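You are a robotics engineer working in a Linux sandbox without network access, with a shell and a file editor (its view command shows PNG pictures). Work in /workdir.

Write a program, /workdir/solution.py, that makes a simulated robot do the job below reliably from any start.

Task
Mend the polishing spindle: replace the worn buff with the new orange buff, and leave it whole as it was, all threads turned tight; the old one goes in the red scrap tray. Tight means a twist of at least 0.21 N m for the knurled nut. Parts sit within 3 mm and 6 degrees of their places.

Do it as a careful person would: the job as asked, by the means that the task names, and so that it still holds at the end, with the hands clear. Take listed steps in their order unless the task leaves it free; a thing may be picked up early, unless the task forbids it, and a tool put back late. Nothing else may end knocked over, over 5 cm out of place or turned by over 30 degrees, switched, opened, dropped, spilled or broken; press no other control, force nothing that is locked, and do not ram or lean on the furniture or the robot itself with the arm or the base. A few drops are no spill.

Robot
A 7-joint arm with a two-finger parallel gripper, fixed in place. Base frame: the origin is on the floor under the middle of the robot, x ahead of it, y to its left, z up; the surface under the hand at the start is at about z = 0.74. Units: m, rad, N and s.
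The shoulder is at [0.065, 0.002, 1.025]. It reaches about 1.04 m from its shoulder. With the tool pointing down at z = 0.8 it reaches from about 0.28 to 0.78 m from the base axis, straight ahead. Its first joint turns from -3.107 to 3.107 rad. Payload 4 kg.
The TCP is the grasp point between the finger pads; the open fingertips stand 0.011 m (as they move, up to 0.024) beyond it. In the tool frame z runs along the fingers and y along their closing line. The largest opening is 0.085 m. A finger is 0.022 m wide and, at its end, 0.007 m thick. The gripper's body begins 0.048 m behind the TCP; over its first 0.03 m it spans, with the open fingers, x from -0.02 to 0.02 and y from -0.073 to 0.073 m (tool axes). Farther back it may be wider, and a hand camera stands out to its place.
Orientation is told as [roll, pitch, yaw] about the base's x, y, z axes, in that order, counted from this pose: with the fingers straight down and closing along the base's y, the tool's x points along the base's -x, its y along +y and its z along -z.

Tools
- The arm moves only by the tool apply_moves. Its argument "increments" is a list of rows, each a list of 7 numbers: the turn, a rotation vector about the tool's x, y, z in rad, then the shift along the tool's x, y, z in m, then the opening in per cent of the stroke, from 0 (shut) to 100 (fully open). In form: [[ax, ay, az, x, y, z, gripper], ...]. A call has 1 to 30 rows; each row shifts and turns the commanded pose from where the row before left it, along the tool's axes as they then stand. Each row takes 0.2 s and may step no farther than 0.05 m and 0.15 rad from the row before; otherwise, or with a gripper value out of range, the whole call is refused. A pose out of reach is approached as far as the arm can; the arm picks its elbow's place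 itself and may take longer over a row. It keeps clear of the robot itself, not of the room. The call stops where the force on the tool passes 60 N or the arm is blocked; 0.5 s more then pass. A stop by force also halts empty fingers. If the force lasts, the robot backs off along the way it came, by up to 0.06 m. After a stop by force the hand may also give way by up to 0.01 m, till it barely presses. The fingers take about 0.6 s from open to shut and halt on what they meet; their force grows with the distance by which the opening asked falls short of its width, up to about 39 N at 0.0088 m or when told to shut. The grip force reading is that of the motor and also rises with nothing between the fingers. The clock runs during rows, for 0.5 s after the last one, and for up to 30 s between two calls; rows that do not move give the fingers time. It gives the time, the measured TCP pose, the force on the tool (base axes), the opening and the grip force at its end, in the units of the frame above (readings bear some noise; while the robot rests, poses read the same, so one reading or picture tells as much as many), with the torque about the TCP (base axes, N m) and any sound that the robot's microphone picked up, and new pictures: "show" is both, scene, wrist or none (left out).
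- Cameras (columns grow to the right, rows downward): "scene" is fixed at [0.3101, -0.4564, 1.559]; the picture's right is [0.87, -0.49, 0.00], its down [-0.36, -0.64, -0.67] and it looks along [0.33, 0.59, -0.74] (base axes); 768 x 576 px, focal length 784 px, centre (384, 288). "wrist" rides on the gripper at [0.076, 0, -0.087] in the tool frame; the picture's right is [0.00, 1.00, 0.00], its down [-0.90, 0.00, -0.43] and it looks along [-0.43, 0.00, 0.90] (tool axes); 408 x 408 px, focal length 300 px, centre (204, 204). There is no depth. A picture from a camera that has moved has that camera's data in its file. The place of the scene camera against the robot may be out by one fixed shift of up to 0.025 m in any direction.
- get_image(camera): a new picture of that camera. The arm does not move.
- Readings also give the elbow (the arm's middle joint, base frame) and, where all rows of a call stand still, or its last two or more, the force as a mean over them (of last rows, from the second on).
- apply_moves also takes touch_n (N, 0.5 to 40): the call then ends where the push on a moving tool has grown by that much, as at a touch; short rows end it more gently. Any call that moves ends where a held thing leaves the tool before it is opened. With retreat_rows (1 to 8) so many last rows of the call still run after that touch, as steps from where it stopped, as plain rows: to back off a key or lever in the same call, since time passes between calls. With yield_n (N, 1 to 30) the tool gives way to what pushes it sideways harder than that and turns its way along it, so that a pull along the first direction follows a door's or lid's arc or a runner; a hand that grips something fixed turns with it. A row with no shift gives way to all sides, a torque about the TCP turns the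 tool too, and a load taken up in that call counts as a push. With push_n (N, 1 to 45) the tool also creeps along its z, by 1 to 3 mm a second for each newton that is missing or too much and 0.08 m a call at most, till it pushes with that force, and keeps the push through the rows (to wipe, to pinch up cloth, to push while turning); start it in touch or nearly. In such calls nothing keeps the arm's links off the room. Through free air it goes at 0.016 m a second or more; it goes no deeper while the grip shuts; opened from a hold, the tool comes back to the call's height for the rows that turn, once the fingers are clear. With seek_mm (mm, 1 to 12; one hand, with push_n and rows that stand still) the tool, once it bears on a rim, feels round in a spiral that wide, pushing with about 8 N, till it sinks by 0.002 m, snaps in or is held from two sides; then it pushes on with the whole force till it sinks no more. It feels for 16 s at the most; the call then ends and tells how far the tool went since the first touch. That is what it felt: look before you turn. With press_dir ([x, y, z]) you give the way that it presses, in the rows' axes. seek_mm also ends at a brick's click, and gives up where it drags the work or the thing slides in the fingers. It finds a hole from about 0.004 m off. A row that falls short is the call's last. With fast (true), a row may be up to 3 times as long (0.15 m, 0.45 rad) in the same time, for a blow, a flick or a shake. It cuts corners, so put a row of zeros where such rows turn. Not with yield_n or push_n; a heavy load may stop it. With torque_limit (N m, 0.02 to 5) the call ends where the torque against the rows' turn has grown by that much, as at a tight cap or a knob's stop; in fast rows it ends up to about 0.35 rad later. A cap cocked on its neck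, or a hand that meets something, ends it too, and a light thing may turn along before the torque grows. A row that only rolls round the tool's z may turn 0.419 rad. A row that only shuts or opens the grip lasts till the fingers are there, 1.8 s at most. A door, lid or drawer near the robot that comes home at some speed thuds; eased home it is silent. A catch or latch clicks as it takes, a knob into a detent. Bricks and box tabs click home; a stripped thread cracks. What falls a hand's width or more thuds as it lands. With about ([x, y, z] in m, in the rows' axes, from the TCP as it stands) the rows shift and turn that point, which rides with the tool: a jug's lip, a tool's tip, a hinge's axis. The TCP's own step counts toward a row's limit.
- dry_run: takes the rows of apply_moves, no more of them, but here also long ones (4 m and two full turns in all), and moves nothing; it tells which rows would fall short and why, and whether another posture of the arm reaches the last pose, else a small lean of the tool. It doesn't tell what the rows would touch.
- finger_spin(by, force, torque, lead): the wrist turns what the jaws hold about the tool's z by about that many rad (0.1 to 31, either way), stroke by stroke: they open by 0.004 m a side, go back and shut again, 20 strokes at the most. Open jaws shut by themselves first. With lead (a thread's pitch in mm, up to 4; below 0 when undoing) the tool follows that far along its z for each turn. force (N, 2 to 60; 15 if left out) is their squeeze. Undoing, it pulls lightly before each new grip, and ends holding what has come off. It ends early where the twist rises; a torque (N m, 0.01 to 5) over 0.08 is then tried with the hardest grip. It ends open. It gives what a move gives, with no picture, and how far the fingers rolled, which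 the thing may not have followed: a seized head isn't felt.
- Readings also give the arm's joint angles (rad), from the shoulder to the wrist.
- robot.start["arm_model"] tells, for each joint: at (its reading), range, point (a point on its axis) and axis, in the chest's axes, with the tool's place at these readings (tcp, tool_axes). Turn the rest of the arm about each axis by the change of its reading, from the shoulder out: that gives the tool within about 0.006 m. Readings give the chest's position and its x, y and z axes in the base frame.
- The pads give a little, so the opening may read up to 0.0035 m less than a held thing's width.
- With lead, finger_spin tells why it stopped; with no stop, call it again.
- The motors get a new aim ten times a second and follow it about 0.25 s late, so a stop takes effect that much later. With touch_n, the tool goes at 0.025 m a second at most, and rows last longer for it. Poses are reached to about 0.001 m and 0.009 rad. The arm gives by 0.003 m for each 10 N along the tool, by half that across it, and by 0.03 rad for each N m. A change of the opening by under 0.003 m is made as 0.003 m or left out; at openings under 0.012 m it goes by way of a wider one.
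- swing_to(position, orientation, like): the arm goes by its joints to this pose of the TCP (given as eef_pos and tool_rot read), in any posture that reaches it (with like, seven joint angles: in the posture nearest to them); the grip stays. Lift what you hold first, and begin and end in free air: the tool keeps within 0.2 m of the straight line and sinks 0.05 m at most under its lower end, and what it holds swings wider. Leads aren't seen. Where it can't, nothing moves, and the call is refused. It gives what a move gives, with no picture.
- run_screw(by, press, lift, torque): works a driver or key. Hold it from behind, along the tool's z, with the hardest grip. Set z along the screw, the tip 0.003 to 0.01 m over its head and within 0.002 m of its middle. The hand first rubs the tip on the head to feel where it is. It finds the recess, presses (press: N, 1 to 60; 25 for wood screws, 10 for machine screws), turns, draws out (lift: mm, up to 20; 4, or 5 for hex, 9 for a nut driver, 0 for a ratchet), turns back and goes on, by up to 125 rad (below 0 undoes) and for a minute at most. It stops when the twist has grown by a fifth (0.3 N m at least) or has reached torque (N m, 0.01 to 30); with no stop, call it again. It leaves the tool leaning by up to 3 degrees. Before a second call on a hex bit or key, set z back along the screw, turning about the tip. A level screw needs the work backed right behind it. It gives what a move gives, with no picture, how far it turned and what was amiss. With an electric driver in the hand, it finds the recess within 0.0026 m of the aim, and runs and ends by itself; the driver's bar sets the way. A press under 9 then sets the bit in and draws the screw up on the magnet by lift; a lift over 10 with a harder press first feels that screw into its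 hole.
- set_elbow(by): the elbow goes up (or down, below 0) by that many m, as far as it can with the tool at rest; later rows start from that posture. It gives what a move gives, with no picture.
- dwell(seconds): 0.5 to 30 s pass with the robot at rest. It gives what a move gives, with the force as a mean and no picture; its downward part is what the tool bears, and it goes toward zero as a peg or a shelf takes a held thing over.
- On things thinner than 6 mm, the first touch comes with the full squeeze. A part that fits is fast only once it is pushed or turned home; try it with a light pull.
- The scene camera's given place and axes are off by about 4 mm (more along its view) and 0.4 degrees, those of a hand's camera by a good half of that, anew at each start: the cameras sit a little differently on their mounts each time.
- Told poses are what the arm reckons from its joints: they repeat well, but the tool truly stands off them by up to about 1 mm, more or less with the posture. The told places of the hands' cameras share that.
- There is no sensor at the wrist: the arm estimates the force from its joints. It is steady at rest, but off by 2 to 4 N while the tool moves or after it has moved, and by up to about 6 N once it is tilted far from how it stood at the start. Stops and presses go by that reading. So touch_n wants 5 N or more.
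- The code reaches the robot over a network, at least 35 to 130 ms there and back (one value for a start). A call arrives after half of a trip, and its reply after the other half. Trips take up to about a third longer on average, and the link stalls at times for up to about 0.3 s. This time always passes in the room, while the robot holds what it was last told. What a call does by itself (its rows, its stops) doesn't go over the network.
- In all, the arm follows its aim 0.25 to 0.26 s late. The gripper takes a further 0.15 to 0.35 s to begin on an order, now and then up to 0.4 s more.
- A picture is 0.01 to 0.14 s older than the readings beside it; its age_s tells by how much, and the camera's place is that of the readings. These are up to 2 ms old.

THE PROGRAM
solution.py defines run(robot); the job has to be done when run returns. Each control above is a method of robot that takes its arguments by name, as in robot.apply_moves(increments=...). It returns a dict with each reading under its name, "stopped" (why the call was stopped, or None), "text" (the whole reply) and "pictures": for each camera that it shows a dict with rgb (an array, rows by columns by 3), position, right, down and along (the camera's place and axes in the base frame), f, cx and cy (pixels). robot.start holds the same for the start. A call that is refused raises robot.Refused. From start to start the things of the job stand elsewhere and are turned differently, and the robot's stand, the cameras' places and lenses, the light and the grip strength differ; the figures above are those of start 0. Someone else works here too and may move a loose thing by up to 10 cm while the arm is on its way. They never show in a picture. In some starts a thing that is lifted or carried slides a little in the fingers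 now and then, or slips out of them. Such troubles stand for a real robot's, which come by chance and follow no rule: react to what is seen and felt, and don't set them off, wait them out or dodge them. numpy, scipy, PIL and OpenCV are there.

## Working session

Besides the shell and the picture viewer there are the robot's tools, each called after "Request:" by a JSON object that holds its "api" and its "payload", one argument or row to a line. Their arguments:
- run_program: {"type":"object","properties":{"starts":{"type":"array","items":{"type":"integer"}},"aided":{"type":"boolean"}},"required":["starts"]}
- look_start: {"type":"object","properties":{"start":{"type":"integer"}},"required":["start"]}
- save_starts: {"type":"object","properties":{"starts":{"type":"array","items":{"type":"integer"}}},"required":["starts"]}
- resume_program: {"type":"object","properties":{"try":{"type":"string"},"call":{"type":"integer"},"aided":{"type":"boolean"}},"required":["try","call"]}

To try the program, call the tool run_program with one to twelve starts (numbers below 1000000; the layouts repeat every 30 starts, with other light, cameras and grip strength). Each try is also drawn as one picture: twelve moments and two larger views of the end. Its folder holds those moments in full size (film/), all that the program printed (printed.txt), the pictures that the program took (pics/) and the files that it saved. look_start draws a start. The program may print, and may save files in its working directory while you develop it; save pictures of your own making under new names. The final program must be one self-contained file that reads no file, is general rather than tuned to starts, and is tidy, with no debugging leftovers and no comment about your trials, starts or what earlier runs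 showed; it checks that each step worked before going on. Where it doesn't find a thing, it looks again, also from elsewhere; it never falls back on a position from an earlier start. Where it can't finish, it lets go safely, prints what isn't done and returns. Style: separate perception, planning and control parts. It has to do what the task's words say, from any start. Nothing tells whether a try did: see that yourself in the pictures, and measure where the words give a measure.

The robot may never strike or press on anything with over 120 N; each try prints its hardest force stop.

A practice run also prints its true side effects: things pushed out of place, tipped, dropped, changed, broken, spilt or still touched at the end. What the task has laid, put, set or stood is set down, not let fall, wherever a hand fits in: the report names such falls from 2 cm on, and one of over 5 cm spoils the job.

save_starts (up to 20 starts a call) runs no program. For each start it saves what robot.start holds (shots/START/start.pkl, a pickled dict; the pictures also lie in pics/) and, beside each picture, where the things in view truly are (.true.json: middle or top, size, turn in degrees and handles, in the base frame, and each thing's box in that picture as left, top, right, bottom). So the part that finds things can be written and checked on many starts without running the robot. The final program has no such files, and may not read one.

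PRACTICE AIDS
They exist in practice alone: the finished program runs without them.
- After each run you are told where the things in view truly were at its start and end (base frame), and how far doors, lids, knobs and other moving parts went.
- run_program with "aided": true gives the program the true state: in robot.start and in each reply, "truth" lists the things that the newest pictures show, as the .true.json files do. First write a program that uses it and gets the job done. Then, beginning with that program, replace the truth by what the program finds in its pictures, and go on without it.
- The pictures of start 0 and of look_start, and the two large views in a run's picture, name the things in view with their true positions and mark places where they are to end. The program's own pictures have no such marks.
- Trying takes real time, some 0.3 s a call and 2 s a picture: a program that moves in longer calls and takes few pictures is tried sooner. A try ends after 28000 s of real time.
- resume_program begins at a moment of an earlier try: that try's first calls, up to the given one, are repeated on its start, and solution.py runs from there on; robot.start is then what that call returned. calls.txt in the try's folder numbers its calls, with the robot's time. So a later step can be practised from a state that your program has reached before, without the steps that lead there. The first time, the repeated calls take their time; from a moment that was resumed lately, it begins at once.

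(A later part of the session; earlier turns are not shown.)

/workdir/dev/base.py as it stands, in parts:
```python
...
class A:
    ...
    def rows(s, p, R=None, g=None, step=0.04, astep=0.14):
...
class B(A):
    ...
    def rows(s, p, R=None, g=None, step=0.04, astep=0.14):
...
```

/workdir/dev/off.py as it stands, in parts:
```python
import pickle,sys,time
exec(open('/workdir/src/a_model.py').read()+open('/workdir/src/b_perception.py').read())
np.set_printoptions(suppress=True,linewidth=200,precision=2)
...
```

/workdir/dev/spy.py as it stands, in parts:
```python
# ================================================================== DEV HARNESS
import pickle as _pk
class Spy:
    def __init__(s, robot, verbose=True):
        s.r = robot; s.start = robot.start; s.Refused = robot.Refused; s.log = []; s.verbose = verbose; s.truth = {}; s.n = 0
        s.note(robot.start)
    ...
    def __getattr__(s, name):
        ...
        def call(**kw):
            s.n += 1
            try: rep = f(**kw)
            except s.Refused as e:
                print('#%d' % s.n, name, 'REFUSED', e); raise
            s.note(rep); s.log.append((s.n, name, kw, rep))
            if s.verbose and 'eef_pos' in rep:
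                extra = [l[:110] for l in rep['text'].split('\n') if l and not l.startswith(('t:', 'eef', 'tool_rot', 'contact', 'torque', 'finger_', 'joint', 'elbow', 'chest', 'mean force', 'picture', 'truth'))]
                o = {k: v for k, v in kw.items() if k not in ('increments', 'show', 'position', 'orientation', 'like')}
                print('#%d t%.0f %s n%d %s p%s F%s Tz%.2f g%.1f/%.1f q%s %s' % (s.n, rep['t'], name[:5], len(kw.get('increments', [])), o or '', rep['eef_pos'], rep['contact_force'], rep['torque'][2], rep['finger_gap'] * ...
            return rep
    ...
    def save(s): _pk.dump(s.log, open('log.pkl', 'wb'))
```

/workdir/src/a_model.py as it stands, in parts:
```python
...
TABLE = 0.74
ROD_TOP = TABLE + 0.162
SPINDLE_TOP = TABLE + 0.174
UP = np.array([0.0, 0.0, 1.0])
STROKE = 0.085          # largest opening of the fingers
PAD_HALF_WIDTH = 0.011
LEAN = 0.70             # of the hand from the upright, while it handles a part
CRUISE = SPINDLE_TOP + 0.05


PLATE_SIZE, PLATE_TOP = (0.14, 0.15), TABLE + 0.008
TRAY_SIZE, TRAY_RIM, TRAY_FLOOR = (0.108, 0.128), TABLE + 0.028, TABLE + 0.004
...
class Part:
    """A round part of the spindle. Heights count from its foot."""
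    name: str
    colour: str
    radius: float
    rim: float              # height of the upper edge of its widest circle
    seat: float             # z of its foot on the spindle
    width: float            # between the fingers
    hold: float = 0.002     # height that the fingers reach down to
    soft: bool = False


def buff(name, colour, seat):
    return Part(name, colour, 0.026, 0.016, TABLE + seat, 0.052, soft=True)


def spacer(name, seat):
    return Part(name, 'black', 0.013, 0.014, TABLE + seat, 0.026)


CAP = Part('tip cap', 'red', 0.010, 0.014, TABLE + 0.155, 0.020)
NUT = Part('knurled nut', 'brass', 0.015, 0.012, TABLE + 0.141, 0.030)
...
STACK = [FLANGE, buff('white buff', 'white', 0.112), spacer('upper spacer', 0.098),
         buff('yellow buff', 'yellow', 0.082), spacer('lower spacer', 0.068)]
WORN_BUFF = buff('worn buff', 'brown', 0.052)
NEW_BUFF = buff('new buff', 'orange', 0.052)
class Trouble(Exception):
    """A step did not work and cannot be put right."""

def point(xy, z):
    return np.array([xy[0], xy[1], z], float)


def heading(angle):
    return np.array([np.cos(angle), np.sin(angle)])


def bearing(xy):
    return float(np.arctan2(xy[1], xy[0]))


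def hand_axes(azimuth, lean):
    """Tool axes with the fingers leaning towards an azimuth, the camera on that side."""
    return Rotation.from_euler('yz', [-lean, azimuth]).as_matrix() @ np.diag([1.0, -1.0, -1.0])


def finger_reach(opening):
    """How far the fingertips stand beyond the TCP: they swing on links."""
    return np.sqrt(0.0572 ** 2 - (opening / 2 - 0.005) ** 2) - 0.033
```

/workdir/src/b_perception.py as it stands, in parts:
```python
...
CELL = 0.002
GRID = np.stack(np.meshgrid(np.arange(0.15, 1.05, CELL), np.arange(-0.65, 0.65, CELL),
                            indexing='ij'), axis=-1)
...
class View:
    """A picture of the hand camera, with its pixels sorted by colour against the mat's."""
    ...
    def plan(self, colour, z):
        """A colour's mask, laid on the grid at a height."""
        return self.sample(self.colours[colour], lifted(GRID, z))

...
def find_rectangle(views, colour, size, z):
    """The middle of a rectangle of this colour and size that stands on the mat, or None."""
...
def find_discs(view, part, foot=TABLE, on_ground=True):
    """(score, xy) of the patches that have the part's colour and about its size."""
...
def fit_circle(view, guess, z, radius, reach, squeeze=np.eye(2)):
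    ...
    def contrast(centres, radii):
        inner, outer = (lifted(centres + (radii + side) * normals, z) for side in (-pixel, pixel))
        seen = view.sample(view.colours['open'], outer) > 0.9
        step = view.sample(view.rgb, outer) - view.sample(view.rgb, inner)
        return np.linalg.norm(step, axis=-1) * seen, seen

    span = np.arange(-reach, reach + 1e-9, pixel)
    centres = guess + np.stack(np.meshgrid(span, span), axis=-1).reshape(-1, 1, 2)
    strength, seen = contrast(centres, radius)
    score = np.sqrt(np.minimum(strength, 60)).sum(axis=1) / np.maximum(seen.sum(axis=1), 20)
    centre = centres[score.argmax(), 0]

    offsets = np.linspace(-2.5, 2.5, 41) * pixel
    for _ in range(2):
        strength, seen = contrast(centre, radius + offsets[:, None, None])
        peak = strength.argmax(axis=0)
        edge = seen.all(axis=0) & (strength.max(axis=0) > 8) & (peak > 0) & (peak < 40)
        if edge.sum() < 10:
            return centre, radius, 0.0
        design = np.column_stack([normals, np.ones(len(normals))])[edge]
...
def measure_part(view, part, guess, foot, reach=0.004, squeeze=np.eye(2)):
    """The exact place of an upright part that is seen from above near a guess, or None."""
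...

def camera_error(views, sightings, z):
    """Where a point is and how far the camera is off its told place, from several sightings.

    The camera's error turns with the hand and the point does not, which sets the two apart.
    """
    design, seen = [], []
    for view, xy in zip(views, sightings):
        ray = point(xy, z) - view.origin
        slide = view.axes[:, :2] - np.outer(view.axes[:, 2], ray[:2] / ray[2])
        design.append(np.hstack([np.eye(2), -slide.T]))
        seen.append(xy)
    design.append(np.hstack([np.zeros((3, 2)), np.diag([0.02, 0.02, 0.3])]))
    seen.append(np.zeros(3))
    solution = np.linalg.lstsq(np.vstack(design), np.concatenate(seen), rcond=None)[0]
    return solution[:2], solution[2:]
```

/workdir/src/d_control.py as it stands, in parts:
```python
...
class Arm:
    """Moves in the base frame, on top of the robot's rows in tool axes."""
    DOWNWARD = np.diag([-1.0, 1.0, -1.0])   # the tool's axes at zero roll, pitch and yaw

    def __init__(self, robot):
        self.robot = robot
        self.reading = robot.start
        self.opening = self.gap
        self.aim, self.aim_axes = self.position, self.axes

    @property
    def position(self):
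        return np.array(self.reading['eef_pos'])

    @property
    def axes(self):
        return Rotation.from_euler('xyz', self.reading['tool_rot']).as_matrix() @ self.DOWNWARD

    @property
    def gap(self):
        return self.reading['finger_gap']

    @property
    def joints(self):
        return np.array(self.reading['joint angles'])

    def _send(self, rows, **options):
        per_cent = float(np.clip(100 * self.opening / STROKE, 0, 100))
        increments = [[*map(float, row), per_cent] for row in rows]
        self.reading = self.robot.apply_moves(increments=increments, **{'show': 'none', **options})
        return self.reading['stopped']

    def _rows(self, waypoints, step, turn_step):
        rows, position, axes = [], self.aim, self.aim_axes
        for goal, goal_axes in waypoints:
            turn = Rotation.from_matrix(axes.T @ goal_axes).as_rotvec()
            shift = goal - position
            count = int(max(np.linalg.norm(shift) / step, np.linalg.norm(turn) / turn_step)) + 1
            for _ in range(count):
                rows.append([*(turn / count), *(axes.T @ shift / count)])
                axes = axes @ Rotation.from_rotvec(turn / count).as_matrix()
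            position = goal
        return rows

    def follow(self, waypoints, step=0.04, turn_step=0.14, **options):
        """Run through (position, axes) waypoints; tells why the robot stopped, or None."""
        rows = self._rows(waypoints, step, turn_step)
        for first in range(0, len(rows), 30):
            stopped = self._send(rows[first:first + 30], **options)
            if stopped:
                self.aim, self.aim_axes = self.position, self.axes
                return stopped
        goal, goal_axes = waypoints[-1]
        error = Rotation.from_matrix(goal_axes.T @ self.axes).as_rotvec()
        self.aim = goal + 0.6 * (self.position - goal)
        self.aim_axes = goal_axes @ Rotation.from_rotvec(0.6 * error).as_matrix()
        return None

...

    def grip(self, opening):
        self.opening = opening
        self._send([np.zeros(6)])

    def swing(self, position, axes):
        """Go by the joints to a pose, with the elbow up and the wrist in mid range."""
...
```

```bash
cd /workdir; python3 - <<'E'
s=open('src/b_perception.py').read()
s=s.replace("""    strength, seen = contrast(centres, radius)
    score = np.sqrt(np.minimum(strength, 60)).sum(axis=1) / np.maximum(seen.sum(axis=1), 20)
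    centre = centres[score.argmax(), 0]
""","""    radii = radius * np.array([0.96, 0.98, 1.0, 1.02])
    strength, seen = contrast(centres, radii[:, None, None, None])
    score = np.sqrt(np.minimum(strength, 60)).sum(axis=-1) / np.maximum(seen.sum(axis=-1), 20)
    size, place = np.unravel_index(score.argmax(), score.shape)
    centre, radius = centres[place, 0], radii[size]
""")
s=s.replace("np.diag([0.02, 0.02, 0.3])","0.03 * np.eye(3)")
s+='''

class Eye:
    """The hand camera, with what has been learned about it."""

    def __init__(self, arm):
        self.arm = arm
        self.shift = np.zeros(3)
        self.mat_tint = None

    def look(self):
        arm = self.arm
        picture = arm.robot.get_image(camera='wrist')['pictures']['wrist']
        view = View(picture, arm.position, arm.axes, arm.gap, self.shift, self.mat_tint)
        self.mat_tint = view.mat_tint
        return view
'''
open('src/b_perception.py','w').write(s)

s=open('src/d_control.py').read()
a=s.index("    def follow("); b=s.index("    def grip(")
s=s[:a]+'''    def _run(self, rows, goal, goal_axes, **options):
        for first in range(0, len(rows), 30):
            stopped = self._send(rows[first:first + 30], **options)
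            if stopped:
                self.aim, self.aim_axes = self.position, self.axes
                return stopped
        self.aim, self.aim_axes = goal, goal_axes
        return None

    def push(self, position, axes=None, step=0.002, **options):
        """Move where something may resist; tells why the robot stopped, or None."""
        axes = self.aim_axes if axes is None else axes
        return self._run(self._rows([(position, axes)], step), position, axes, **options)

    def roll(self, angle, step=0.3, **options):
        """Turn the upright hand, anticlockwise as seen from above; tells why it stopped."""
        count = int(abs(angle) / step) + 1
        axes = self.aim_axes @ Rotation.from_euler('z', -angle).as_matrix()
        return self._run([[0, 0, -angle / count, 0, 0, 0]] * count, self.aim, axes, **options)

    def move(self, position, axes=None, step=0.04):
        """Move through free air."""
        axes = self.aim_axes if axes is None else axes
        for _ in range(3):
            stopped = self.push(position, axes, step)
            if not stopped:
                break
            if 'left the tool' not in stopped:
                raise Trouble(f'the arm was stopped: {stopped}')
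            if self.reading['finger_force'] < HOLDING_FORCE:
                raise Slipped()
        # The rows count from the robot's own aim, which is only known through the readings.
        error = Rotation.from_matrix(axes.T @ self.axes).as_rotvec()
        self.aim = position + 0.6 * (self.position - position)
        self.aim_axes = axes @ Rotation.from_rotvec(0.6 * error).as_matrix()
        if np.linalg.norm(self.position - position) > 0.02:
            raise Trouble(f'the arm does not reach {np.round(position, 3)}')

    def settle(self, position, axes=None, tolerance=0.0006):
        """Move, and correct until the hand stands over the very spot."""
        for _ in range(5):
            self.move(position, axes)
            error = self.position - position
            if np.linalg.norm(error[:2]) < tolerance and abs(error[2]) < 0.001:
                break

    def lower(self, position, touch=7):
        """Go down until something is felt; tells how far above the goal that was."""
        for _ in range(8):
            before = self.position[2]
            stopped = self.push(position, step=0.004, touch_n=touch)
            short = self.position[2] - position[2]
            if stopped and 'left the tool' in stopped and not self.holds:
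                raise Slipped()
            if not stopped or short < 0.003 or before - self.position[2] < 0.002:
                break
        return short

'''+s[b:]
s=s.replace("def _rows(self, waypoints, step, turn_step):","def _rows(self, waypoints, step, turn_step=0.14):")
s=s.replace("self.reading['finger_force'] < HOLDING_FORCE","not self.holds")
s=s.replace('''    @property
    def joints(self):
        return np.array(self.reading['joint angles'])
''','''    @property
    def holds(self):
        """Whether the fingers press on something, and not on each other."""
        return self.reading['finger_force'] > 0.4 and self.gap > 0.014

    def heard(self, sound):
        return sound in self.reading['text']
''')
s=s.replace("self.opening = self.gap","self.opening = STROKE")
open('src/d_control.py','w').write(s)

s=open('src/a_model.py').read()
s=s.replace('''def point(xy, z):''','''class Slipped(Exception):
    """The part is not, or no longer, properly in the fingers."""


def point(xy, z):''')
s=s.replace('''    soft: bool = False

''','''    soft: bool = False

    @property
    def open(self):
        return self.width + 0.016

    @property
    def shut(self):
        """A buff is held lightly, or its hole would close on the rod."""
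        return self.width - 0.0035 if self.soft else 0.0

''')
s=s.replace("CRUISE = SPINDLE_TOP + 0.05\n","CRUISE = SPINDLE_TOP + 0.05\nPITCH = 0.0015\nTHREAD = 0.009          # how far the nut travels from tight to free\n")
open('src/a_model.py','w').write(s)
E
cat > src/c_planning.py <<'E'


# ------------------------------------------------------------------ planning

LEFT, RIGHT = -1.2, 1.2     # the hand's azimuth against the bearing, as it comes from either side
SHOULDER = np.array([0.06, 0.0, 1.025])
UPPER_ARM, FOREARM, HAND_LENGTH = 0.421, 0.314, 0.31


def hold_position(part, xy, foot, axes):
    """The TCP that brings the pads' lowest corners to the part's sides, just over its foot."""
    leaning = axes[2, 0] > 0.1
    corner = np.array([-PAD_HALF_WIDTH * leaning, 0.0, finger_reach(part.width)])
    return point(xy, foot + part.hold) - axes @ corner


def arm_margin(position, axes):
    """How well the arm takes a pose, as a length: short of its reach, with the wrist bent."""
    span = position - HAND_LENGTH * axes[:, 2] - SHOULDER
    length = np.linalg.norm(span)
    margin = min(length - 0.27, 0.725 - length)
    if margin > 0:
        bend = np.arccos((length ** 2 + FOREARM ** 2 - UPPER_ARM ** 2) / (2 * length * FOREARM))
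        slope = np.arcsin(span[2] / length) - bend
        forearm = point(np.cos(slope) * heading(bearing(span)), np.sin(slope))
        margin = min(margin, 0.1 * (np.arccos(forearm @ axes[:, 2]) - 0.2))
    return margin


def spindle_clearance(position, axes, opening, spindle):
    """The least distance between the hand and the spindle, both taken as rounded shapes."""
    side = opening / 2
    balls = np.array([(0, sign * y, z, r) for sign in (-1, 1) for y, z, r in
                      ((side + 0.004, 0.01, 0.012), (side + 0.012, -0.025, 0.02),
                       (0.045, -0.06, 0.028))]
                     + [(0, 0, -z, 0.055) for z in (0.11, 0.16, 0.21, 0.26, 0.31)]
                     + [(0.076, 0, -0.09, 0.035)])
    centres = position + balls[:, :3] @ axes.T
    distance = np.linalg.norm(centres[:, :2] - spindle, axis=1)
    return min((np.hypot(np.maximum(distance - radius, 0), np.maximum(centres[:, 2] - top, 0))
                - balls[:, 3]).min() for radius, top in ((0.027, SPINDLE_TOP), (0.042, TABLE + 0.03)))


class Bench:
    """Which places of the mat are free, and how the hand can get at them."""

    def __init__(self, views, spindle):
        self.spindle = spindle
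        seen_free = np.max([view.plan('mat', TABLE) for view in views], axis=0) > 0.5
        self.free = cv2.medianBlur(seen_free.astype(np.uint8), 3)

    def mark(self, xy, radius, free):
        self.free[np.linalg.norm(GRID - xy, axis=-1) < radius] = free

    def _room(self):
        return cv2.distanceTransform(self.free, cv2.DIST_L2, 5) * CELL

    def _margin(self, part, xy, foot, axes):
        position = hold_position(part, xy, foot, axes)
        return min(arm_margin(position, axes), arm_margin(point(position, CRUISE), axes),
                   spindle_clearance(position, axes, part.open, self.spindle))

    def free_spot(self, part, lean):
        """The nearest place to the spindle where the part can be laid down and taken up again."""
        room = self._room()[::4, ::4]
        for spare in (0.045, 0.03):
            spots = GRID[::4, ::4][room > part.radius + spare]
            nearby = self.spindle + [-0.1, 0.12]
            for xy in spots[np.argsort(np.linalg.norm(spots - nearby, axis=1))]:
                poses = [hand_axes(bearing(xy) + LEFT, angle) for angle in (lean, LEAN)]
                if all(self._margin(part, xy, TABLE, axes) > 0.025 for axes in poses):
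                    return xy
        raise Trouble(f'there is no room on the mat for the {part.name}')

    def approach(self, part, xy, foot):
        """The azimuth, against the bearing, that gives arm and fingers most room at a part."""
        self.mark(xy, part.radius + 0.014, True)
        room = self._room()

        def merit(side):
            axes = hand_axes(bearing(xy) + side, LEAN)
            tips = [xy + sign * (part.open / 2 + 0.006) * axes[:2, 1] - back * axes[:2, 2]
                    for sign in (-1, 1) for back in (0.0, 0.02)]
            cells = np.clip(np.round((tips - GRID[0, 0]) / CELL), 0, np.array(room.shape) - 1)
            finger_room = room[tuple(cells.astype(int).T)].min()
            return (3 * min(self._margin(part, xy, foot, axes), 0.025) + min(finger_room, 0.022)
                    - 0.002 * abs(abs(side) - RIGHT) - 0.001 * (side > 0))

        return max(np.arange(-1.6, 1.61, 0.1), key=merit)


def route(position, axes, goal, goal_axes):
    """Waypoints that pass over the spindle. The hand changes sides standing nearly upright."""
    waypoints = []
    if position[2] < CRUISE - 0.005:
        waypoints.append((point(position, CRUISE), axes))

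    def side(at, tool):
        return np.sin(bearing(tool[:2, 0]) - bearing(at))

    if side(position, axes) * side(goal, goal_axes) < -0.02:
        middle = (position[:2] + goal[:2]) / 2
        radius = np.clip(np.linalg.norm(middle), 0.45, 0.62)
        waypoints.append((point(radius * heading(bearing(middle)), CRUISE + 0.02),
                          hand_axes(bearing(middle), 0.1)))
    if goal[2] < CRUISE - 0.005:
        waypoints.append((point(goal, CRUISE), goal_axes))
    return waypoints + [(goal, goal_axes)]
E
cat > src/e_job.py <<'E'


# ------------------------------------------------------------------ the steps of the job

UPRIGHT = 0.0
SWING = 2.0     # the hand turns this far to either side of the bearing as it works the nut


class Job:
    def __init__(self, robot):
        self.arm = Arm(robot)
        self.eye = Eye(self.arm)
        self.bench = None
        self.spindle = self.tray = None
        self.axis = {}      # the rod's xy as the arm reckons it, for LEFT, UPRIGHT and RIGHT
        self.places = {}    # where each loose part was last known to lie

    def travel(self, goal, axes, step=0.04):
        for position, tool in route(self.arm.position, self.arm.aim_axes, goal, axes):
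            self.arm.move(position, tool, step)

    def rod_axes(self, side):
        return hand_axes(bearing(self.spindle) + side, LEAN)

    # ---- finding things

    def survey(self, radius=0.5, height=1.16, lean=0.55):
        """Pictures of the whole bench from above."""
        views = []
        for angle in (0.4, 0.0, -0.4):
            self.travel(point(radius * heading(angle), height), hand_axes(angle, lean))
            views.append(self.eye.look())
        return views

    def find_job(self):
        arm = self.arm
        if not any(arm.swing(point(radius * heading(angle), 1.2), hand_axes(angle, 0.3))
                   for radius, angle in ((0.48, 0.0), (0.42, 0.4), (0.42, -0.4))):
            raise Trouble('the arm finds no way to its working posture')
        arm.grip(STROKE)
        views = []
        for outlook in SURVEYS:
            views += self.survey(*outlook)
            self.spindle = find_rectangle(views, 'blue', PLATE_SIZE, PLATE_TOP)
            self.tray = find_rectangle(views, 'red', TRAY_SIZE, TRAY_RIM)
            buffs = [found for view in views for found in find_discs(view, NEW_BUFF)]
            if self.spindle is not None and self.tray is not None and buffs:
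                self.places[NEW_BUFF] = max(buffs, key=lambda found: found[0])[1]
                self.bench = Bench(views, self.spindle)
                return
        raise Trouble('the spindle, the tray or the new buff is not to be seen')

    def sight_cap(self, reach):
        view = self.eye.look()
        xy, _, support = fit_circle(view, self.spindle, CAP.seat + CAP.rim, CAP.radius, reach)
        if support < 0.45:
            raise Trouble('the tip cap is not to be seen on the spindle')
        return view, xy

    def find_axis(self):
        """Sight the cap from all round, for the camera's error and the rod's exact place."""
        z, forward = CAP.seat + CAP.rim, bearing(self.spindle)
        self.travel(point(self.spindle, CRUISE), self.rod_axes(RIGHT))
        view = self.eye.look()
        caps = [xy for _, xy in find_discs(view, CAP, CAP.seat, on_ground=False)]
        if caps:
            self.spindle = min(caps, key=lambda xy: np.linalg.norm(xy - self.spindle))
        sights = {RIGHT: [self.sight_cap(0.005)], UPRIGHT: [], LEFT: []}
        self.spindle = sights[RIGHT][0][1]
        for turn in (SWING, 0.0, -SWING):
            self.arm.move(point(self.spindle, CRUISE - 0.015), hand_axes(forward + turn, 0.0))
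            sights[UPRIGHT].append(self.sight_cap(0.009))
        for back in (0.06, 0.0):
            xy = self.spindle - back * heading(forward + LEFT)
            self.arm.move(point(xy, CRUISE), self.rod_axes(LEFT))
            sights[LEFT].append(self.sight_cap(0.009))
        self.eye.shift, self.axis = camera_error(sights, z)
        self.spindle = self.bench.spindle = self.axis[UPRIGHT]

    def look_for(self, part, near, foot, axes):
        """The part's exact place, if it is within a hand's width of where the camera looks down."""
        view = self.eye.look()
        for _, xy in sorted(find_discs(view, part, foot), key=lambda f: np.linalg.norm(f[1] - near)):
            if np.linalg.norm(xy - near) < 0.03:
                return measure_part(view, part, xy, foot)
        return None

    def search(self, part):
        """Places where the part may lie, the likeliest first."""
        if part in self.places:
            yield self.places.pop(part)
        for outlook in SURVEYS:
            self.arm.grip(STROKE)
            views = self.survey(*outlook)
            self.bench = Bench(views, self.spindle)
            tried = []
            for _, xy in sorted((found for view in views for found in find_discs(view, part)),
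                                key=lambda found: -found[0]):
                if all(np.linalg.norm(xy - other) > 0.02 for other in tried + list(self.places.values())):
                    tried.append(xy)
                    yield xy

    # ---- taking and laying down

    def close_on(self, part):
        self.arm.grip(part.shut)
        if not self.arm.holds or abs(self.arm.gap - part.width + 0.003 * part.soft) > 0.003:
            self.arm.grip(part.open)
            raise Slipped()

    def take_from_bench(self, part):
        """Find the part and lift it; tells from which side the hand holds it."""
        arm = self.arm
        for xy in self.search(part):
            foot = TABLE
            side = self.bench.approach(part, xy, foot)
            axes = hand_axes(bearing(xy) + side, LEAN)
            arm.opening = part.open
            self.travel(hold_position(part, xy, foot + 0.06, axes), axes)
            xy = self.look_for(part, xy, foot, axes)
            if xy is None:
                continue
            arm.settle(hold_position(part, xy, foot + 0.025, axes), axes, 0.001)
            xy = measure_part(self.eye.look(), part, xy, foot)
            if xy is None:
                continue
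            position = hold_position(part, xy, foot, axes)
            if arm.lower(position) > 0.003:
                continue
            arm.settle(position, axes, 0.001)
            self.close_on(part)
            arm.move(position + 0.03 * UP, step=0.015)
            return LEFT if side < 0 else RIGHT
        raise Trouble(f'the {part.name} is not to be found')

    def take_from_rod(self, part):
        arm, axes = self.arm, self.rod_axes(LEFT)
        position = hold_position(part, self.axis[LEFT], part.seat, axes)
        clear = hold_position(part, self.axis[LEFT], ROD_TOP + 0.008, axes)
        arm.opening = part.open
        self.travel(point(position, CRUISE), axes)
        arm.move(position + 0.012 * UP, step=0.02)
        arm.settle(position, axes)
        self.close_on(part)
        arm.move(clear + 0.005 * UP * (part is CAP), step=0.002 if part is CAP else 0.01)
        if not arm.holds:
            raise Slipped()

    def set_down(self, part, xy, floor, lean):
        arm, axes = self.arm, hand_axes(bearing(xy) + LEFT, lean)
        position = hold_position(part, xy, floor, axes)
        self.travel(position + 0.03 * UP, axes, CARRY_STEP)
        if not arm.holds:
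            raise Slipped()
        arm.lower(position - 0.001 * UP)
        arm.grip(part.open)
        arm.move(position + 0.04 * UP)

    def park(self, part, lean=LEAN):
        xy = self.bench.free_spot(part, lean)
        self.set_down(part, xy, TABLE, lean)
        self.places[part] = xy
        self.bench.mark(xy, part.radius, False)

    # ---- putting parts on the rod

    def place_in_hand(self, part):
        """Where the held part is now, seen from above."""
        arm = self.arm
        corner = arm.position - hold_position(part, (0, 0), 0.0, arm.axes)
        across = arm.axes[:2, 1]
        squeeze = np.eye(2) - part.soft * (1 - arm.gap / part.width) * np.outer(across, across)
        xy = measure_part(self.eye.look(), part, corner[:2], corner[2], 0.005, squeeze)
        if xy is None or not arm.holds:
            raise Slipped()
        return xy

    def put_on_rod(self, part, side, rest):
        """Thread the held part on the rod and carry it down until its foot is at rest."""
        arm, axes = self.arm, self.rod_axes(side)
        nominal = hold_position(part, self.axis[side], ROD_TOP, axes)
        self.travel(nominal + 0.008 * UP, axes, CARRY_STEP)
        for miss in ((0, 0), (0, 0), (1, 0), (-1, 0), (0, 1), (0, -1), (0, 0)):
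            offset = self.axis[side] + 0.001 * np.array(miss) - self.place_in_hand(part)
            over = point(arm.position[:2] + offset, nominal[2])
            arm.settle(over + 0.003 * UP, axes, 0.0004)
            depth = min(ROD_TOP - rest, 0.010)
            if arm.lower(over - depth * UP) < depth - 0.003:
                return arm.lower(over + (rest - ROD_TOP - 0.001) * UP, touch=9)
            arm.move(over + 0.008 * UP)
        raise Trouble(f'the {part.name} does not go on the rod')

    def let_go_on_rod(self, part):
        self.arm.grip(part.open)
        self.arm.move(point(self.arm.position, CRUISE), step=0.02)

    # ---- the nut

    def grip_nut(self, foot, turn):
        arm, axes = self.arm, hand_axes(bearing(self.spindle) + turn, 0.0)
        arm.settle(hold_position(NUT, self.axis[UPRIGHT], foot - 0.001, axes), axes)
        self.close_on(NUT)

    def unscrew_nut(self):
        arm, foot = self.arm, NUT.seat
        arm.opening = NUT.open
        self.travel(point(self.spindle, CRUISE), hand_axes(bearing(self.spindle) - SWING, 0.0))
        for stroke in range(16):
            self.grip_nut(foot, -SWING)
            start = arm.position
            arm.push(arm.aim + (0.0045 if stroke else 0.001) * UP)
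            arm.roll(2 * SWING)
            if arm.position[2] - start[2] > 0.0032:
                return
            arm.grip(NUT.open)
            arm.roll(-2 * SWING, step=0.4)
            foot = min(foot + PITCH * SWING / np.pi, NUT.seat + THREAD)
        raise Trouble('the nut does not come off')


SURVEYS = ((0.5, 1.16, 0.55), (0.6, 1.08, 0.6), (0.42, 1.1, 0.3))
CARRY_STEP = 0.025
E
python3 - <<'E'
s=open('/workdir/src/b_perception.py').read()
a=s.index("def camera_error("); b=s.index("class Eye:")
s=s[:a]+'''def camera_error(sights, z):
    """How far the camera is off its told place, and where each posture of the arm finds a point.

    sights maps postures to their (view, xy) sightings of the point. The camera's error turns
    with the hand and the point does not, which sets the two apart.
    """
    count = len(sights)
    design, seen = [np.hstack([0.03 * np.eye(3), np.zeros((3, 2 * count))])], [np.zeros(3)]
    for index, sightings in enumerate(sights.values()):
        for view, xy in sightings:
            ray = point(xy, z) - view.origin
            slide = view.axes[:, :2] - np.outer(view.axes[:, 2], ray[:2] / ray[2])
            design.append(np.hstack([-slide.T, np.eye(2, 2 * count, 2 * index)]))
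            seen.append(xy)
    solution = np.linalg.lstsq(np.vstack(design), np.concatenate(seen), rcond=None)[0]
    return solution[:3], dict(zip(sights, solution[3:].reshape(count, 2)))


'''+s[b:]
open('/workdir/src/b_perception.py','w').write(s)
s=open('/workdir/dev/spy.py').read()
s=s.replace("import pickle as _pk","import pickle as _pk\n_tr = open('trace.txt', 'w', buffering=1)\ndef tr(*a): print(*a, file=_tr)\nnp.set_printoptions(suppress=True, linewidth=200, precision=4)")
s=s.replace("print('#%d' % s.n","tr('#%d' % s.n").replace("print('#%d t","tr('#%d t")
s+='''
def _wrap(cls, names):
    for n in names:
        def mk(f, n):
            def g(self, *a, **k):
                tr('>>', n, *[getattr(x, 'name', x if np.ndim(x) < 2 else '') for x in a])
                r = f(self, *a, **k)
                if r is not None: tr('<<', n, r)
                return r
            return g
        if hasattr(cls, n): setattr(cls, n, mk(getattr(cls, n), n))
_wrap(Job, [n for n in vars(Job) if not n.startswith('_') and n not in ('travel', 'rod_axes', 'search', 'survey', 'sight_cap', 'close_on', 'grip_nut')])
_fc = fit_circle
def fit_circle(view, guess, z, radius, *a):
    r = _fc(view, guess, z, radius, *a); tr('   fit r%.1f z%.3f' % (radius * 1e3, z), 'at', r[0], 'moved', ((r[0] - guess) * 1e3).round(1), 'r%.2f s%.2f' % (r[1] * 1e3, r[2])); return r
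'''
open('/workdir/dev/spy.py','w').write(s)
E
cat > dev/t1.py <<'E'
def run(robot):
    spy = Spy(robot); j = Job(spy)
    try:
        j.find_job(); j.find_axis(); tr(j.eye.shift, j.axis)
        j.take_from_rod(CAP); j.park(CAP)
        j.unscrew_nut(); j.arm.move(point(j.arm.position, CRUISE), step=0.005); j.arm.roll(-SWING + LEFT); j.park(NUT, 0.0)
        for p in STACK: j.take_from_rod(p); j.park(p)
        j.take_from_rod(WORN_BUFF); j.set_down(WORN_BUFF, j.tray, TRAY_FLOOR, LEAN)
        for p in [NEW_BUFF] + STACK[::-1]:
            side = j.take_from_bench(p); j.put_on_rod(p, side, p.seat); j.let_go_on_rod(p)
        side = j.take_from_bench(NUT); j.put_on_rod(NUT, side, NUT.seat + THREAD); j.let_go_on_rod(NUT)
    finally:
        spy.save(); _pk.dump((j.eye.shift, j.eye.mat_tint, j.axis, j.places, j.tray), open('state.pkl', 'wb')) if False else None
        tr(j.eye.shift.tolist(), j.eye.mat_tint, j.axis, {k.name: v for k, v in j.places.items()})
E
cat > mk.sh <<'E'
#!/bin/bash
cd /workdir; cat src/[a-e]_*.py > solution.py; if [ -n "$1" ]; then cat dev/spy.py dev/$1.py >> solution.py; fi; python3 -c "import ast;ast.parse(open('solution.py').read())"
E
chmod +x mk.sh; ./mk.sh t1
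```

```text
(no output)
```

Request:
{"api": "run_program", "payload": {
  "starts": [0],
  "aided": true
}}

```text
start 0: the program crashed; ended at 230 s after 124 calls; force stops 0; side effects: none; picture: runs/015_start0/film.png
truly, at the start (base frame, m): new orange buff middle [0.593, -0.147, 0.748], turned 118.0 degrees; yellow buff middle [0.595, 0.06, 0.83], turned -90.0 degrees; white buff middle [0.595, 0.06, 0.86], turned -90.0 degrees; steel flange middle [0.595, 0.06, 0.874], turned -90.0 degrees; knurled nut middle [0.595, 0.06, 0.887], turned -90.0 degrees; red tip cap middle [0.595, 0.06, 0.905], turned -90.0 degrees; worn buff middle [0.595, 0.06, 0.8], turned -90.0 degrees; red scrap tray top [0.655, 0.28, 0.744], turned -90.0 degrees
truly, at the end (base frame, m): new orange buff middle [0.593, -0.147, 0.748], turned 118.0 degrees; yellow buff middle [0.595, 0.06, 0.83], turned -89.0 degrees; white buff middle [0.595, 0.06, 0.86], turned -89.0 degrees; steel flange middle [0.503, 0.254, 0.746], turned -68.0 degrees; knurled nut middle [0.431, 0.151, 0.746], turned -133.0 degrees; red tip cap middle [0.495, 0.182, 0.749], turned -75.0 degrees; worn buff middle [0.595, 0.06, 0.8], turned -89.0 degrees; scrap tray middle [0.655, 0.28, 0.754], turned -90.0 degrees; leaflet middle [0.848, -0.055, 0.873], turned -87.0 degrees
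Traceback (most recent call last):
  File "solution.py", line 821, in run
    for p in STACK: j.take_from_rod(p); j.park(p)
                    ~~~~~~~~~~~~~~~^^^
  File "solution.py", line 806, in g
    r = f(self, *a, **k)
  File "solution.py", line 694, in take_from_rod
    arm.move(clear + 0.005 * UP * (part is CAP), step=0.002 if part is CAP else 0.01)
    ~~~~~~~~^^^^^^^^^^^^^^^^^^^^^^^^^^^^^^^^^^^^^^^^^^^^^^^^^^^^^^^^^^^^^^^^^^^^^^^^^
  File "solution.py", line 507, in move
    raise Slipped()
<run_path>.Slipped
```

```bash
cd /workdir; cut -c1-230 runs/015_start0/trace.txt | sed 's/ apply / /; s/stopped in row/STOP/; s/the force on the tool changed by as much as was asked/touch/' | sed -n '5,200p' | sed 's/ q\[[^]]*\]//' | awk 'NR<62 || NR>85'
```

```text
#5 t13 n5  p[0.5002, 0.0006, 1.1598] F[0.3, 1.1, 0.2] Tz-0.02 g85.3/0.0 
#7 t14 n5  p[0.46, -0.1954, 1.1593] F[1.5, 1.3, 2.0] Tz-0.14 g85.3/0.1 
>> find_axis
#9 t19 n13  p[0.595, 0.059, 0.9643] F[-0.7, 0.4, -0.5] Tz-0.04 g85.3/0.2 
   fit r10.0 z0.909 at [0.5959 0.0605] moved [-0.1  0.5] r9.46 s1.00
#12 t21 n8  p[0.5967, 0.06, 0.949] F[2.5, 0.6, -1.1] Tz0.06 g85.3/0.1 
   fit r10.0 z0.909 at [0.5956 0.0608] moved [-0.3  0.2] r9.65 s0.83
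#14 t25 n15  p[0.5957, 0.0606, 0.9487] F[2.1, 1.3, 1.7] Tz0.15 g85.3/0.1 
   fit r10.0 z0.909 at [0.5962 0.0598] moved [ 0.2 -0.7] r9.55 s0.68
#16 t29 n15  p[0.5962, 0.0607, 0.9479] F[0.7, -1.0, -0.2] Tz0.00 g85.3/0.0 
   fit r10.0 z0.909 at [0.5955 0.0594] moved [-0.5 -1.2] r9.58 s0.89
#18 t32 n8  p[0.5682, 0.1143, 0.9634] F[2.2, -0.2, 0.4] Tz-0.15 g85.3/0.2 
   fit r10.0 z0.909 at [0.5953 0.0607] moved [-0.7  0.2] r9.64 s0.82
#20 t34 n2  p[0.5959, 0.0607, 0.964] F[1.5, -0.7, 1.0] Tz0.01 g85.3/0.0 
   fit r10.0 z0.909 at [0.5959 0.0592] moved [-0.  -1.3] r9.45 s1.00
[-0.0002  0.0001 -0.0049] {1.2: array([0.5954, 0.0593]), 0.0: array([0.5957, 0.06  ]), -1.2: array([0.5955, 0.0605])}
>> take_from_rod tip cap
#22 t35 n1  p[0.5922, 0.0669, 0.9641] F[3.3, -0.7, 0.2] Tz-0.10 g36.5/0.2 
#23 t36 n2  p[0.5924, 0.0663, 0.9343] F[1.4, -2.2, 3.0] Tz-0.05 g36.5/0.1 
#24 t37 n1  p[0.5924, 0.0674, 0.9224] F[2.1, 0.4, 0.5] Tz-0.12 g36.5/0.0 
#25 t38 n1  p[0.5925, 0.0674, 0.9226] F[2.0, 0.5, 0.6] Tz-0.11 g36.5/0.0 
#26 t38 n1  p[0.5919, 0.0666, 0.9224] F[1.9, 1.1, 2.0] Tz-0.06 g36.5/0.1 
#27 t40 n1  p[0.5915, 0.0664, 0.9225] F[0.7, 0.4, 2.6] Tz-0.05 g20.0/39.1 
#28 t42 n11  p[0.5924, 0.0661, 0.9426] F[1.1, -0.1, 1.4] Tz-0.06 g20.0/39.0 heard: pop
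>> park tip cap
>> set_down tip cap [0.494 0.182] 0.74 0.7
#29 t43 n1  p[0.5922, 0.066, 0.964] F[2.2, -1.3, -0.2] Tz0.03 g20.0/38.9 
#30 t46 n7  p[0.4896, 0.1862, 0.9637] F[2.0, 0.4, 0.8] Tz-0.10 g20.0/38.9 
#31 t48 n7  p[0.4891, 0.1869, 0.7976] F[0.8, -0.2, 0.7] Tz0.03 g20.0/38.8 
#32 t50 n8 {'touch_n': 7} p[0.4902, 0.187, 0.7675] F[1.5, 0.7, 4.6] Tz-0.01 g20.0/38.6 
#33 t51 n1  p[0.4892, 0.1871, 0.7663] F[3.4, -0.7, 1.7] Tz0.01 g36.0/0.0 
#34 t52 n2  p[0.4901, 0.1873, 0.8078] F[1.4, 0.9, -0.8] Tz-0.10 g36.0/0.1 
>> unscrew_nut
#35 t54 n4  p[0.4903, 0.187, 0.9639] F[2.9, 0.1, 0.2] Tz-0.16 g46.1/0.0 
#36 t56 n9  p[0.5948, 0.0593, 0.9639] F[0.6, -1.1, 0.6] Tz0.04 g46.1/0.1 
#37 t58 n2  p[0.5954, 0.0597, 0.9047] F[0.5, -0.9, 0.0] Tz0.00 g46.1/0.0 
#38 t59 n1  p[0.5945, 0.0599, 0.9051] F[-1.9, 0.1, 1.3] Tz0.08 g29.3/39.1 
#39 t60 n1  p[0.5945, 0.0599, 0.9051] F[-1.6, 0.2, 1.1] Tz0.08 g29.3/37.8 
#40 t64 n14  p[0.5945, 0.0606, 0.9064] F[-2.6, 1.4, -0.8] Tz-0.09 g29.3/37.7 
#41 t66 n1  p[0.5945, 0.0606, 0.9065] F[1.5, 0.3, -0.7] Tz-0.05 g46.4/0.1 
#42 t70 n11  p[0.5957, 0.06, 0.9058] F[0.0, -0.2, 0.9] Tz0.02 g46.4/0.1 
#43 t70 n1  p[0.5957, 0.0597, 0.906] F[-0.1, -0.4, 0.8] Tz0.03 g46.4/0.1 
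#44 t72 n1  p[0.5947, 0.0598, 0.9062] F[-1.6, 0.1, 0.3] Tz-0.01 g29.6/38.6 
#45 t73 n3  p[0.5947, 0.0598, 0.9062] F[-1.4, -1.6, -10.0] Tz0.01 g29.6/38.9 
#46 t77 n14  p[0.5947, 0.0604, 0.9078] F[-5.6, 1.2, -9.5] Tz0.05 g29.6/38.6 
#47 t80 n1  p[0.5938, 0.0612, 0.9065] F[2.1, 0.3, 0.2] Tz0.15 g45.5/0.0 
#48 t84 n11  p[0.5951, 0.0605, 0.9107] F[2.5, 1.7, -1.0] Tz-0.07 g45.5/0.0 
#49 t84 n1  p[0.5951, 0.0603, 0.9072] F[1.2, 0.4, 1.7] Tz-0.01 g45.5/0.1 
#50 t85 n1  p[0.5951, 0.0602, 0.9074] F[1.2, -0.6, 1.7] Tz0.04 g45.5/0.1 
#51 t86 n1  p[0.5951, 0.0602, 0.9072] F[1.1, -0.6, 1.5] Tz0.02 g45.5/0.0 
#52 t87 n1  p[0.5961, 0.0599, 0.9071] F[0.1, -1.3, -0.4] Tz0.04 g45.5/0.1 
#53 t88 n1  p[0.595, 0.0603, 0.907] F[-2.2, 0.1, 1.1] Tz0.03 g29.9/38.9 
#54 t89 n3  p[0.595, 0.0603, 0.9071] F[-1.2, 0.3, -10.0] Tz0.02 g29.9/38.7 
#55 t93 n14  p[0.5949, 0.0602, 0.9085] F[-4.4, 0.8, -10.3] Tz0.03 g29.9/38.2 
#56 t95 n1  p[0.595, 0.0601, 0.9088] F[1.4, -1.4, -1.2] Tz0.18 g46.1/0.1 
#57 t99 n11  p[0.5963, 0.0598, 0.912] F[2.3, -0.9, -0.2] Tz0.06 g46.1/0.0 
#58 t100 n1  p[0.5963, 0.06, 0.9081] F[1.7, -0.4, -0.8] Tz0.12 g46.1/0.0 
#59 t100 n1  p[0.5953, 0.0603, 0.9085] F[2.4, -0.4, -0.1] Tz0.02 g46.1/0.0 
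#60 t102 n1  p[0.5949, 0.0605, 0.9085] F[0.9, 1.1, 0.1] Tz0.02 g28.7/38.7 
#61 t103 n3  p[0.5949, 0.0605, 0.9085] F[0.0, 1.8, -9.5] Tz0.01 g28.7/38.7 
#62 t106 n14  p[0.5949, 0.0599, 0.9099] F[-1.7, -0.6, -7.2] Tz0.08 g28.7/39.0 
#87 t162 n1  p[0.595, 0.0601, 0.9137] F[2.0, 0.3, 0.3] Tz0.11 g46.1/0.1 
#88 t166 n11  p[0.5959, 0.0603, 0.9175] F[2.4, 0.3, -1.6] Tz-0.01 g46.1/0.0 
#89 t166 n1  p[0.5958, 0.0601, 0.9126] F[1.5, -0.7, 0.4] Tz0.08 g46.1/0.1 
#90 t167 n1  p[0.5947, 0.0603, 0.9127] F[-0.3, 1.5, 1.3] Tz-0.05 g29.6/38.8 
#91 t169 n3  p[0.5947, 0.0604, 0.9127] F[0.0, 1.9, -11.6] Tz-0.05 g29.6/38.6 
#92 t172 n14  p[0.5948, 0.0598, 0.9147] F[-4.7, 2.6, -10.1] Tz-0.05 g29.3/39.4 
#93 t174 n1  p[0.5952, 0.0596, 0.9151] F[2.2, 0.2, -0.2] Tz-0.04 g46.4/0.0 
#94 t178 n11  p[0.5956, 0.06, 0.9183] F[1.7, -0.5, -0.2] Tz0.01 g46.4/0.0 
#95 t179 n1  p[0.5954, 0.06, 0.914] F[1.0, -0.3, -1.1] Tz0.13 g46.4/0.0 
#96 t181 n1  p[0.5948, 0.0604, 0.9143] F[-0.1, 0.8, -1.1] Tz0.11 g29.6/38.7 
#97 t182 n3  p[0.5948, 0.0604, 0.9143] F[0.1, 1.4, -11.5] Tz0.11 g29.6/39.0 
#98 t186 n14  p[0.5952, 0.0602, 0.921] F[-1.6, 0.4, -0.5] Tz-0.07 g29.6/38.6 
#99 t189 n10  p[0.5957, 0.0598, 0.9645] F[2.5, -1.7, -0.7] Tz-0.02 g29.6/38.7 
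#100 t192 n11  p[0.5952, 0.0602, 0.9645] F[1.5, -0.5, 0.5] Tz-0.05 g29.6/38.3 
>> park knurled nut 0.0
>> set_down knurled nut [0.43 0.15] 0.74 0.0
#101 t194 n8  p[0.4298, 0.15, 0.9646] F[1.8, 0.3, -0.8] Tz0.00 g29.6/38.6 
#102 t197 n7  p[0.4309, 0.151, 0.7967] F[0.7, -1.6, -1.1] Tz0.05 g29.6/38.7 
#103 t199 n8 {'touch_n': 7} p[0.4299, 0.1508, 0.7655] F[1.4, 0.0, 3.8] Tz0.06 g29.6/39.2 
#104 t200 n1  p[0.4299, 0.1504, 0.7642] F[1.1, -0.6, 0.8] Tz0.13 g45.5/0.1 
#105 t201 n2  p[0.4294, 0.1505, 0.8054] F[0.7, -1.1, 0.7] Tz0.02 g45.5/0.1 
>> take_from_rod steel flange
#106 t203 n4  p[0.429, 0.1502, 0.9646] F[1.4, 0.0, -1.7] Tz0.03 g37.7/0.2 
#107 t204 n6  p[0.5927, 0.0675, 0.964] F[2.2, -0.2, 0.6] Tz-0.15 g37.7/0.0 
#108 t206 n3  p[0.5918, 0.0664, 0.9109] F[2.3, 0.3, -1.1] Tz-0.21 g37.7/0.0 
#109 t206 n1  p[0.5934, 0.067, 0.8997] F[1.7, 0.8, 2.5] Tz-0.07 g37.7/0.0 
#110 t207 n1  p[0.5919, 0.0667, 0.9001] F[2.5, -0.4, 0.6] Tz-0.03 g37.7/0.0 
#111 t208 n1  p[0.5917, 0.0665, 0.9] F[0.5, 0.2, 1.8] Tz-0.12 g22.0/38.7 
#112 t211 n5  p[0.5916, 0.0661, 0.9401] F[2.4, -1.0, 0.1] Tz-0.07 g22.0/38.3 
>> park steel flange
>> set_down steel flange [0.502 0.254] 0.74 0.7
#113 t211 n1  p[0.5912, 0.0661, 0.9635] F[1.5, -0.6, -0.4] Tz-0.02 g22.0/38.2 
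#114 t214 n9  p[0.496, 0.2589, 0.9636] F[1.5, 1.4, -1.1] Tz-0.09 g22.0/39.0 
#115 t216 n7  p[0.4968, 0.2589, 0.8015] F[-0.5, 0.0, -0.3] Tz0.22 g22.0/38.8 
#116 t219 n8 {'touch_n': 7} p[0.4973, 0.2584, 0.7722] F[0.9, -0.9, 4.2] Tz0.00 g22.0/39.1 
#117 t220 n1  p[0.4973, 0.2586, 0.7723] F[0.5, -0.5, 0.7] Tz0.10 g37.7/0.0 
#118 t221 n2  p[0.497, 0.2579, 0.8115] F[0.1, 0.0, -0.6] Tz-0.06 g37.7/0.0 
>> take_from_rod white buff
#119 t223 n4  p[0.4971, 0.2576, 0.9629] F[1.6, 1.6, 1.4] Tz-0.14 g67.6/0.1 
#120 t225 n6  p[0.5939, 0.0643, 0.9638] F[1.5, -1.7, -0.4] Tz0.03 g67.6/0.0 
#121 t227 n4  p[0.5938, 0.0645, 0.8882] F[1.0, -1.5, 0.1] Tz0.13 g67.6/0.1 
#122 t228 n1  p[0.5932, 0.0642, 0.8766] F[1.2, -0.6, 2.9] Tz0.06 g67.6/0.0 
#123 t229 n1  p[0.5926, 0.064, 0.877] F[-0.1, -2.1, 1.9] Tz-0.02 g49.3/2.0 
#124 t230 n6  p[0.5934, 0.0657, 0.9112] F[3.2, -1.3, -0.4] Tz-0.19 g48.7/0.1 STOP 4: the held thing left the tool; the commanded pose is now the measured one
[-0.00019282932922020467, 7.871598167102922e-05, -0.004901140885153498] [-0.142  -0.2455] {1.2: array([0.5954, 0.0593]), 0.0: array([0.5957, 0.06  ]), -1.2: array([0.5955, 0.0605])} {'new buff': array([ 0.592, -0.146]), 'tip cap':
```

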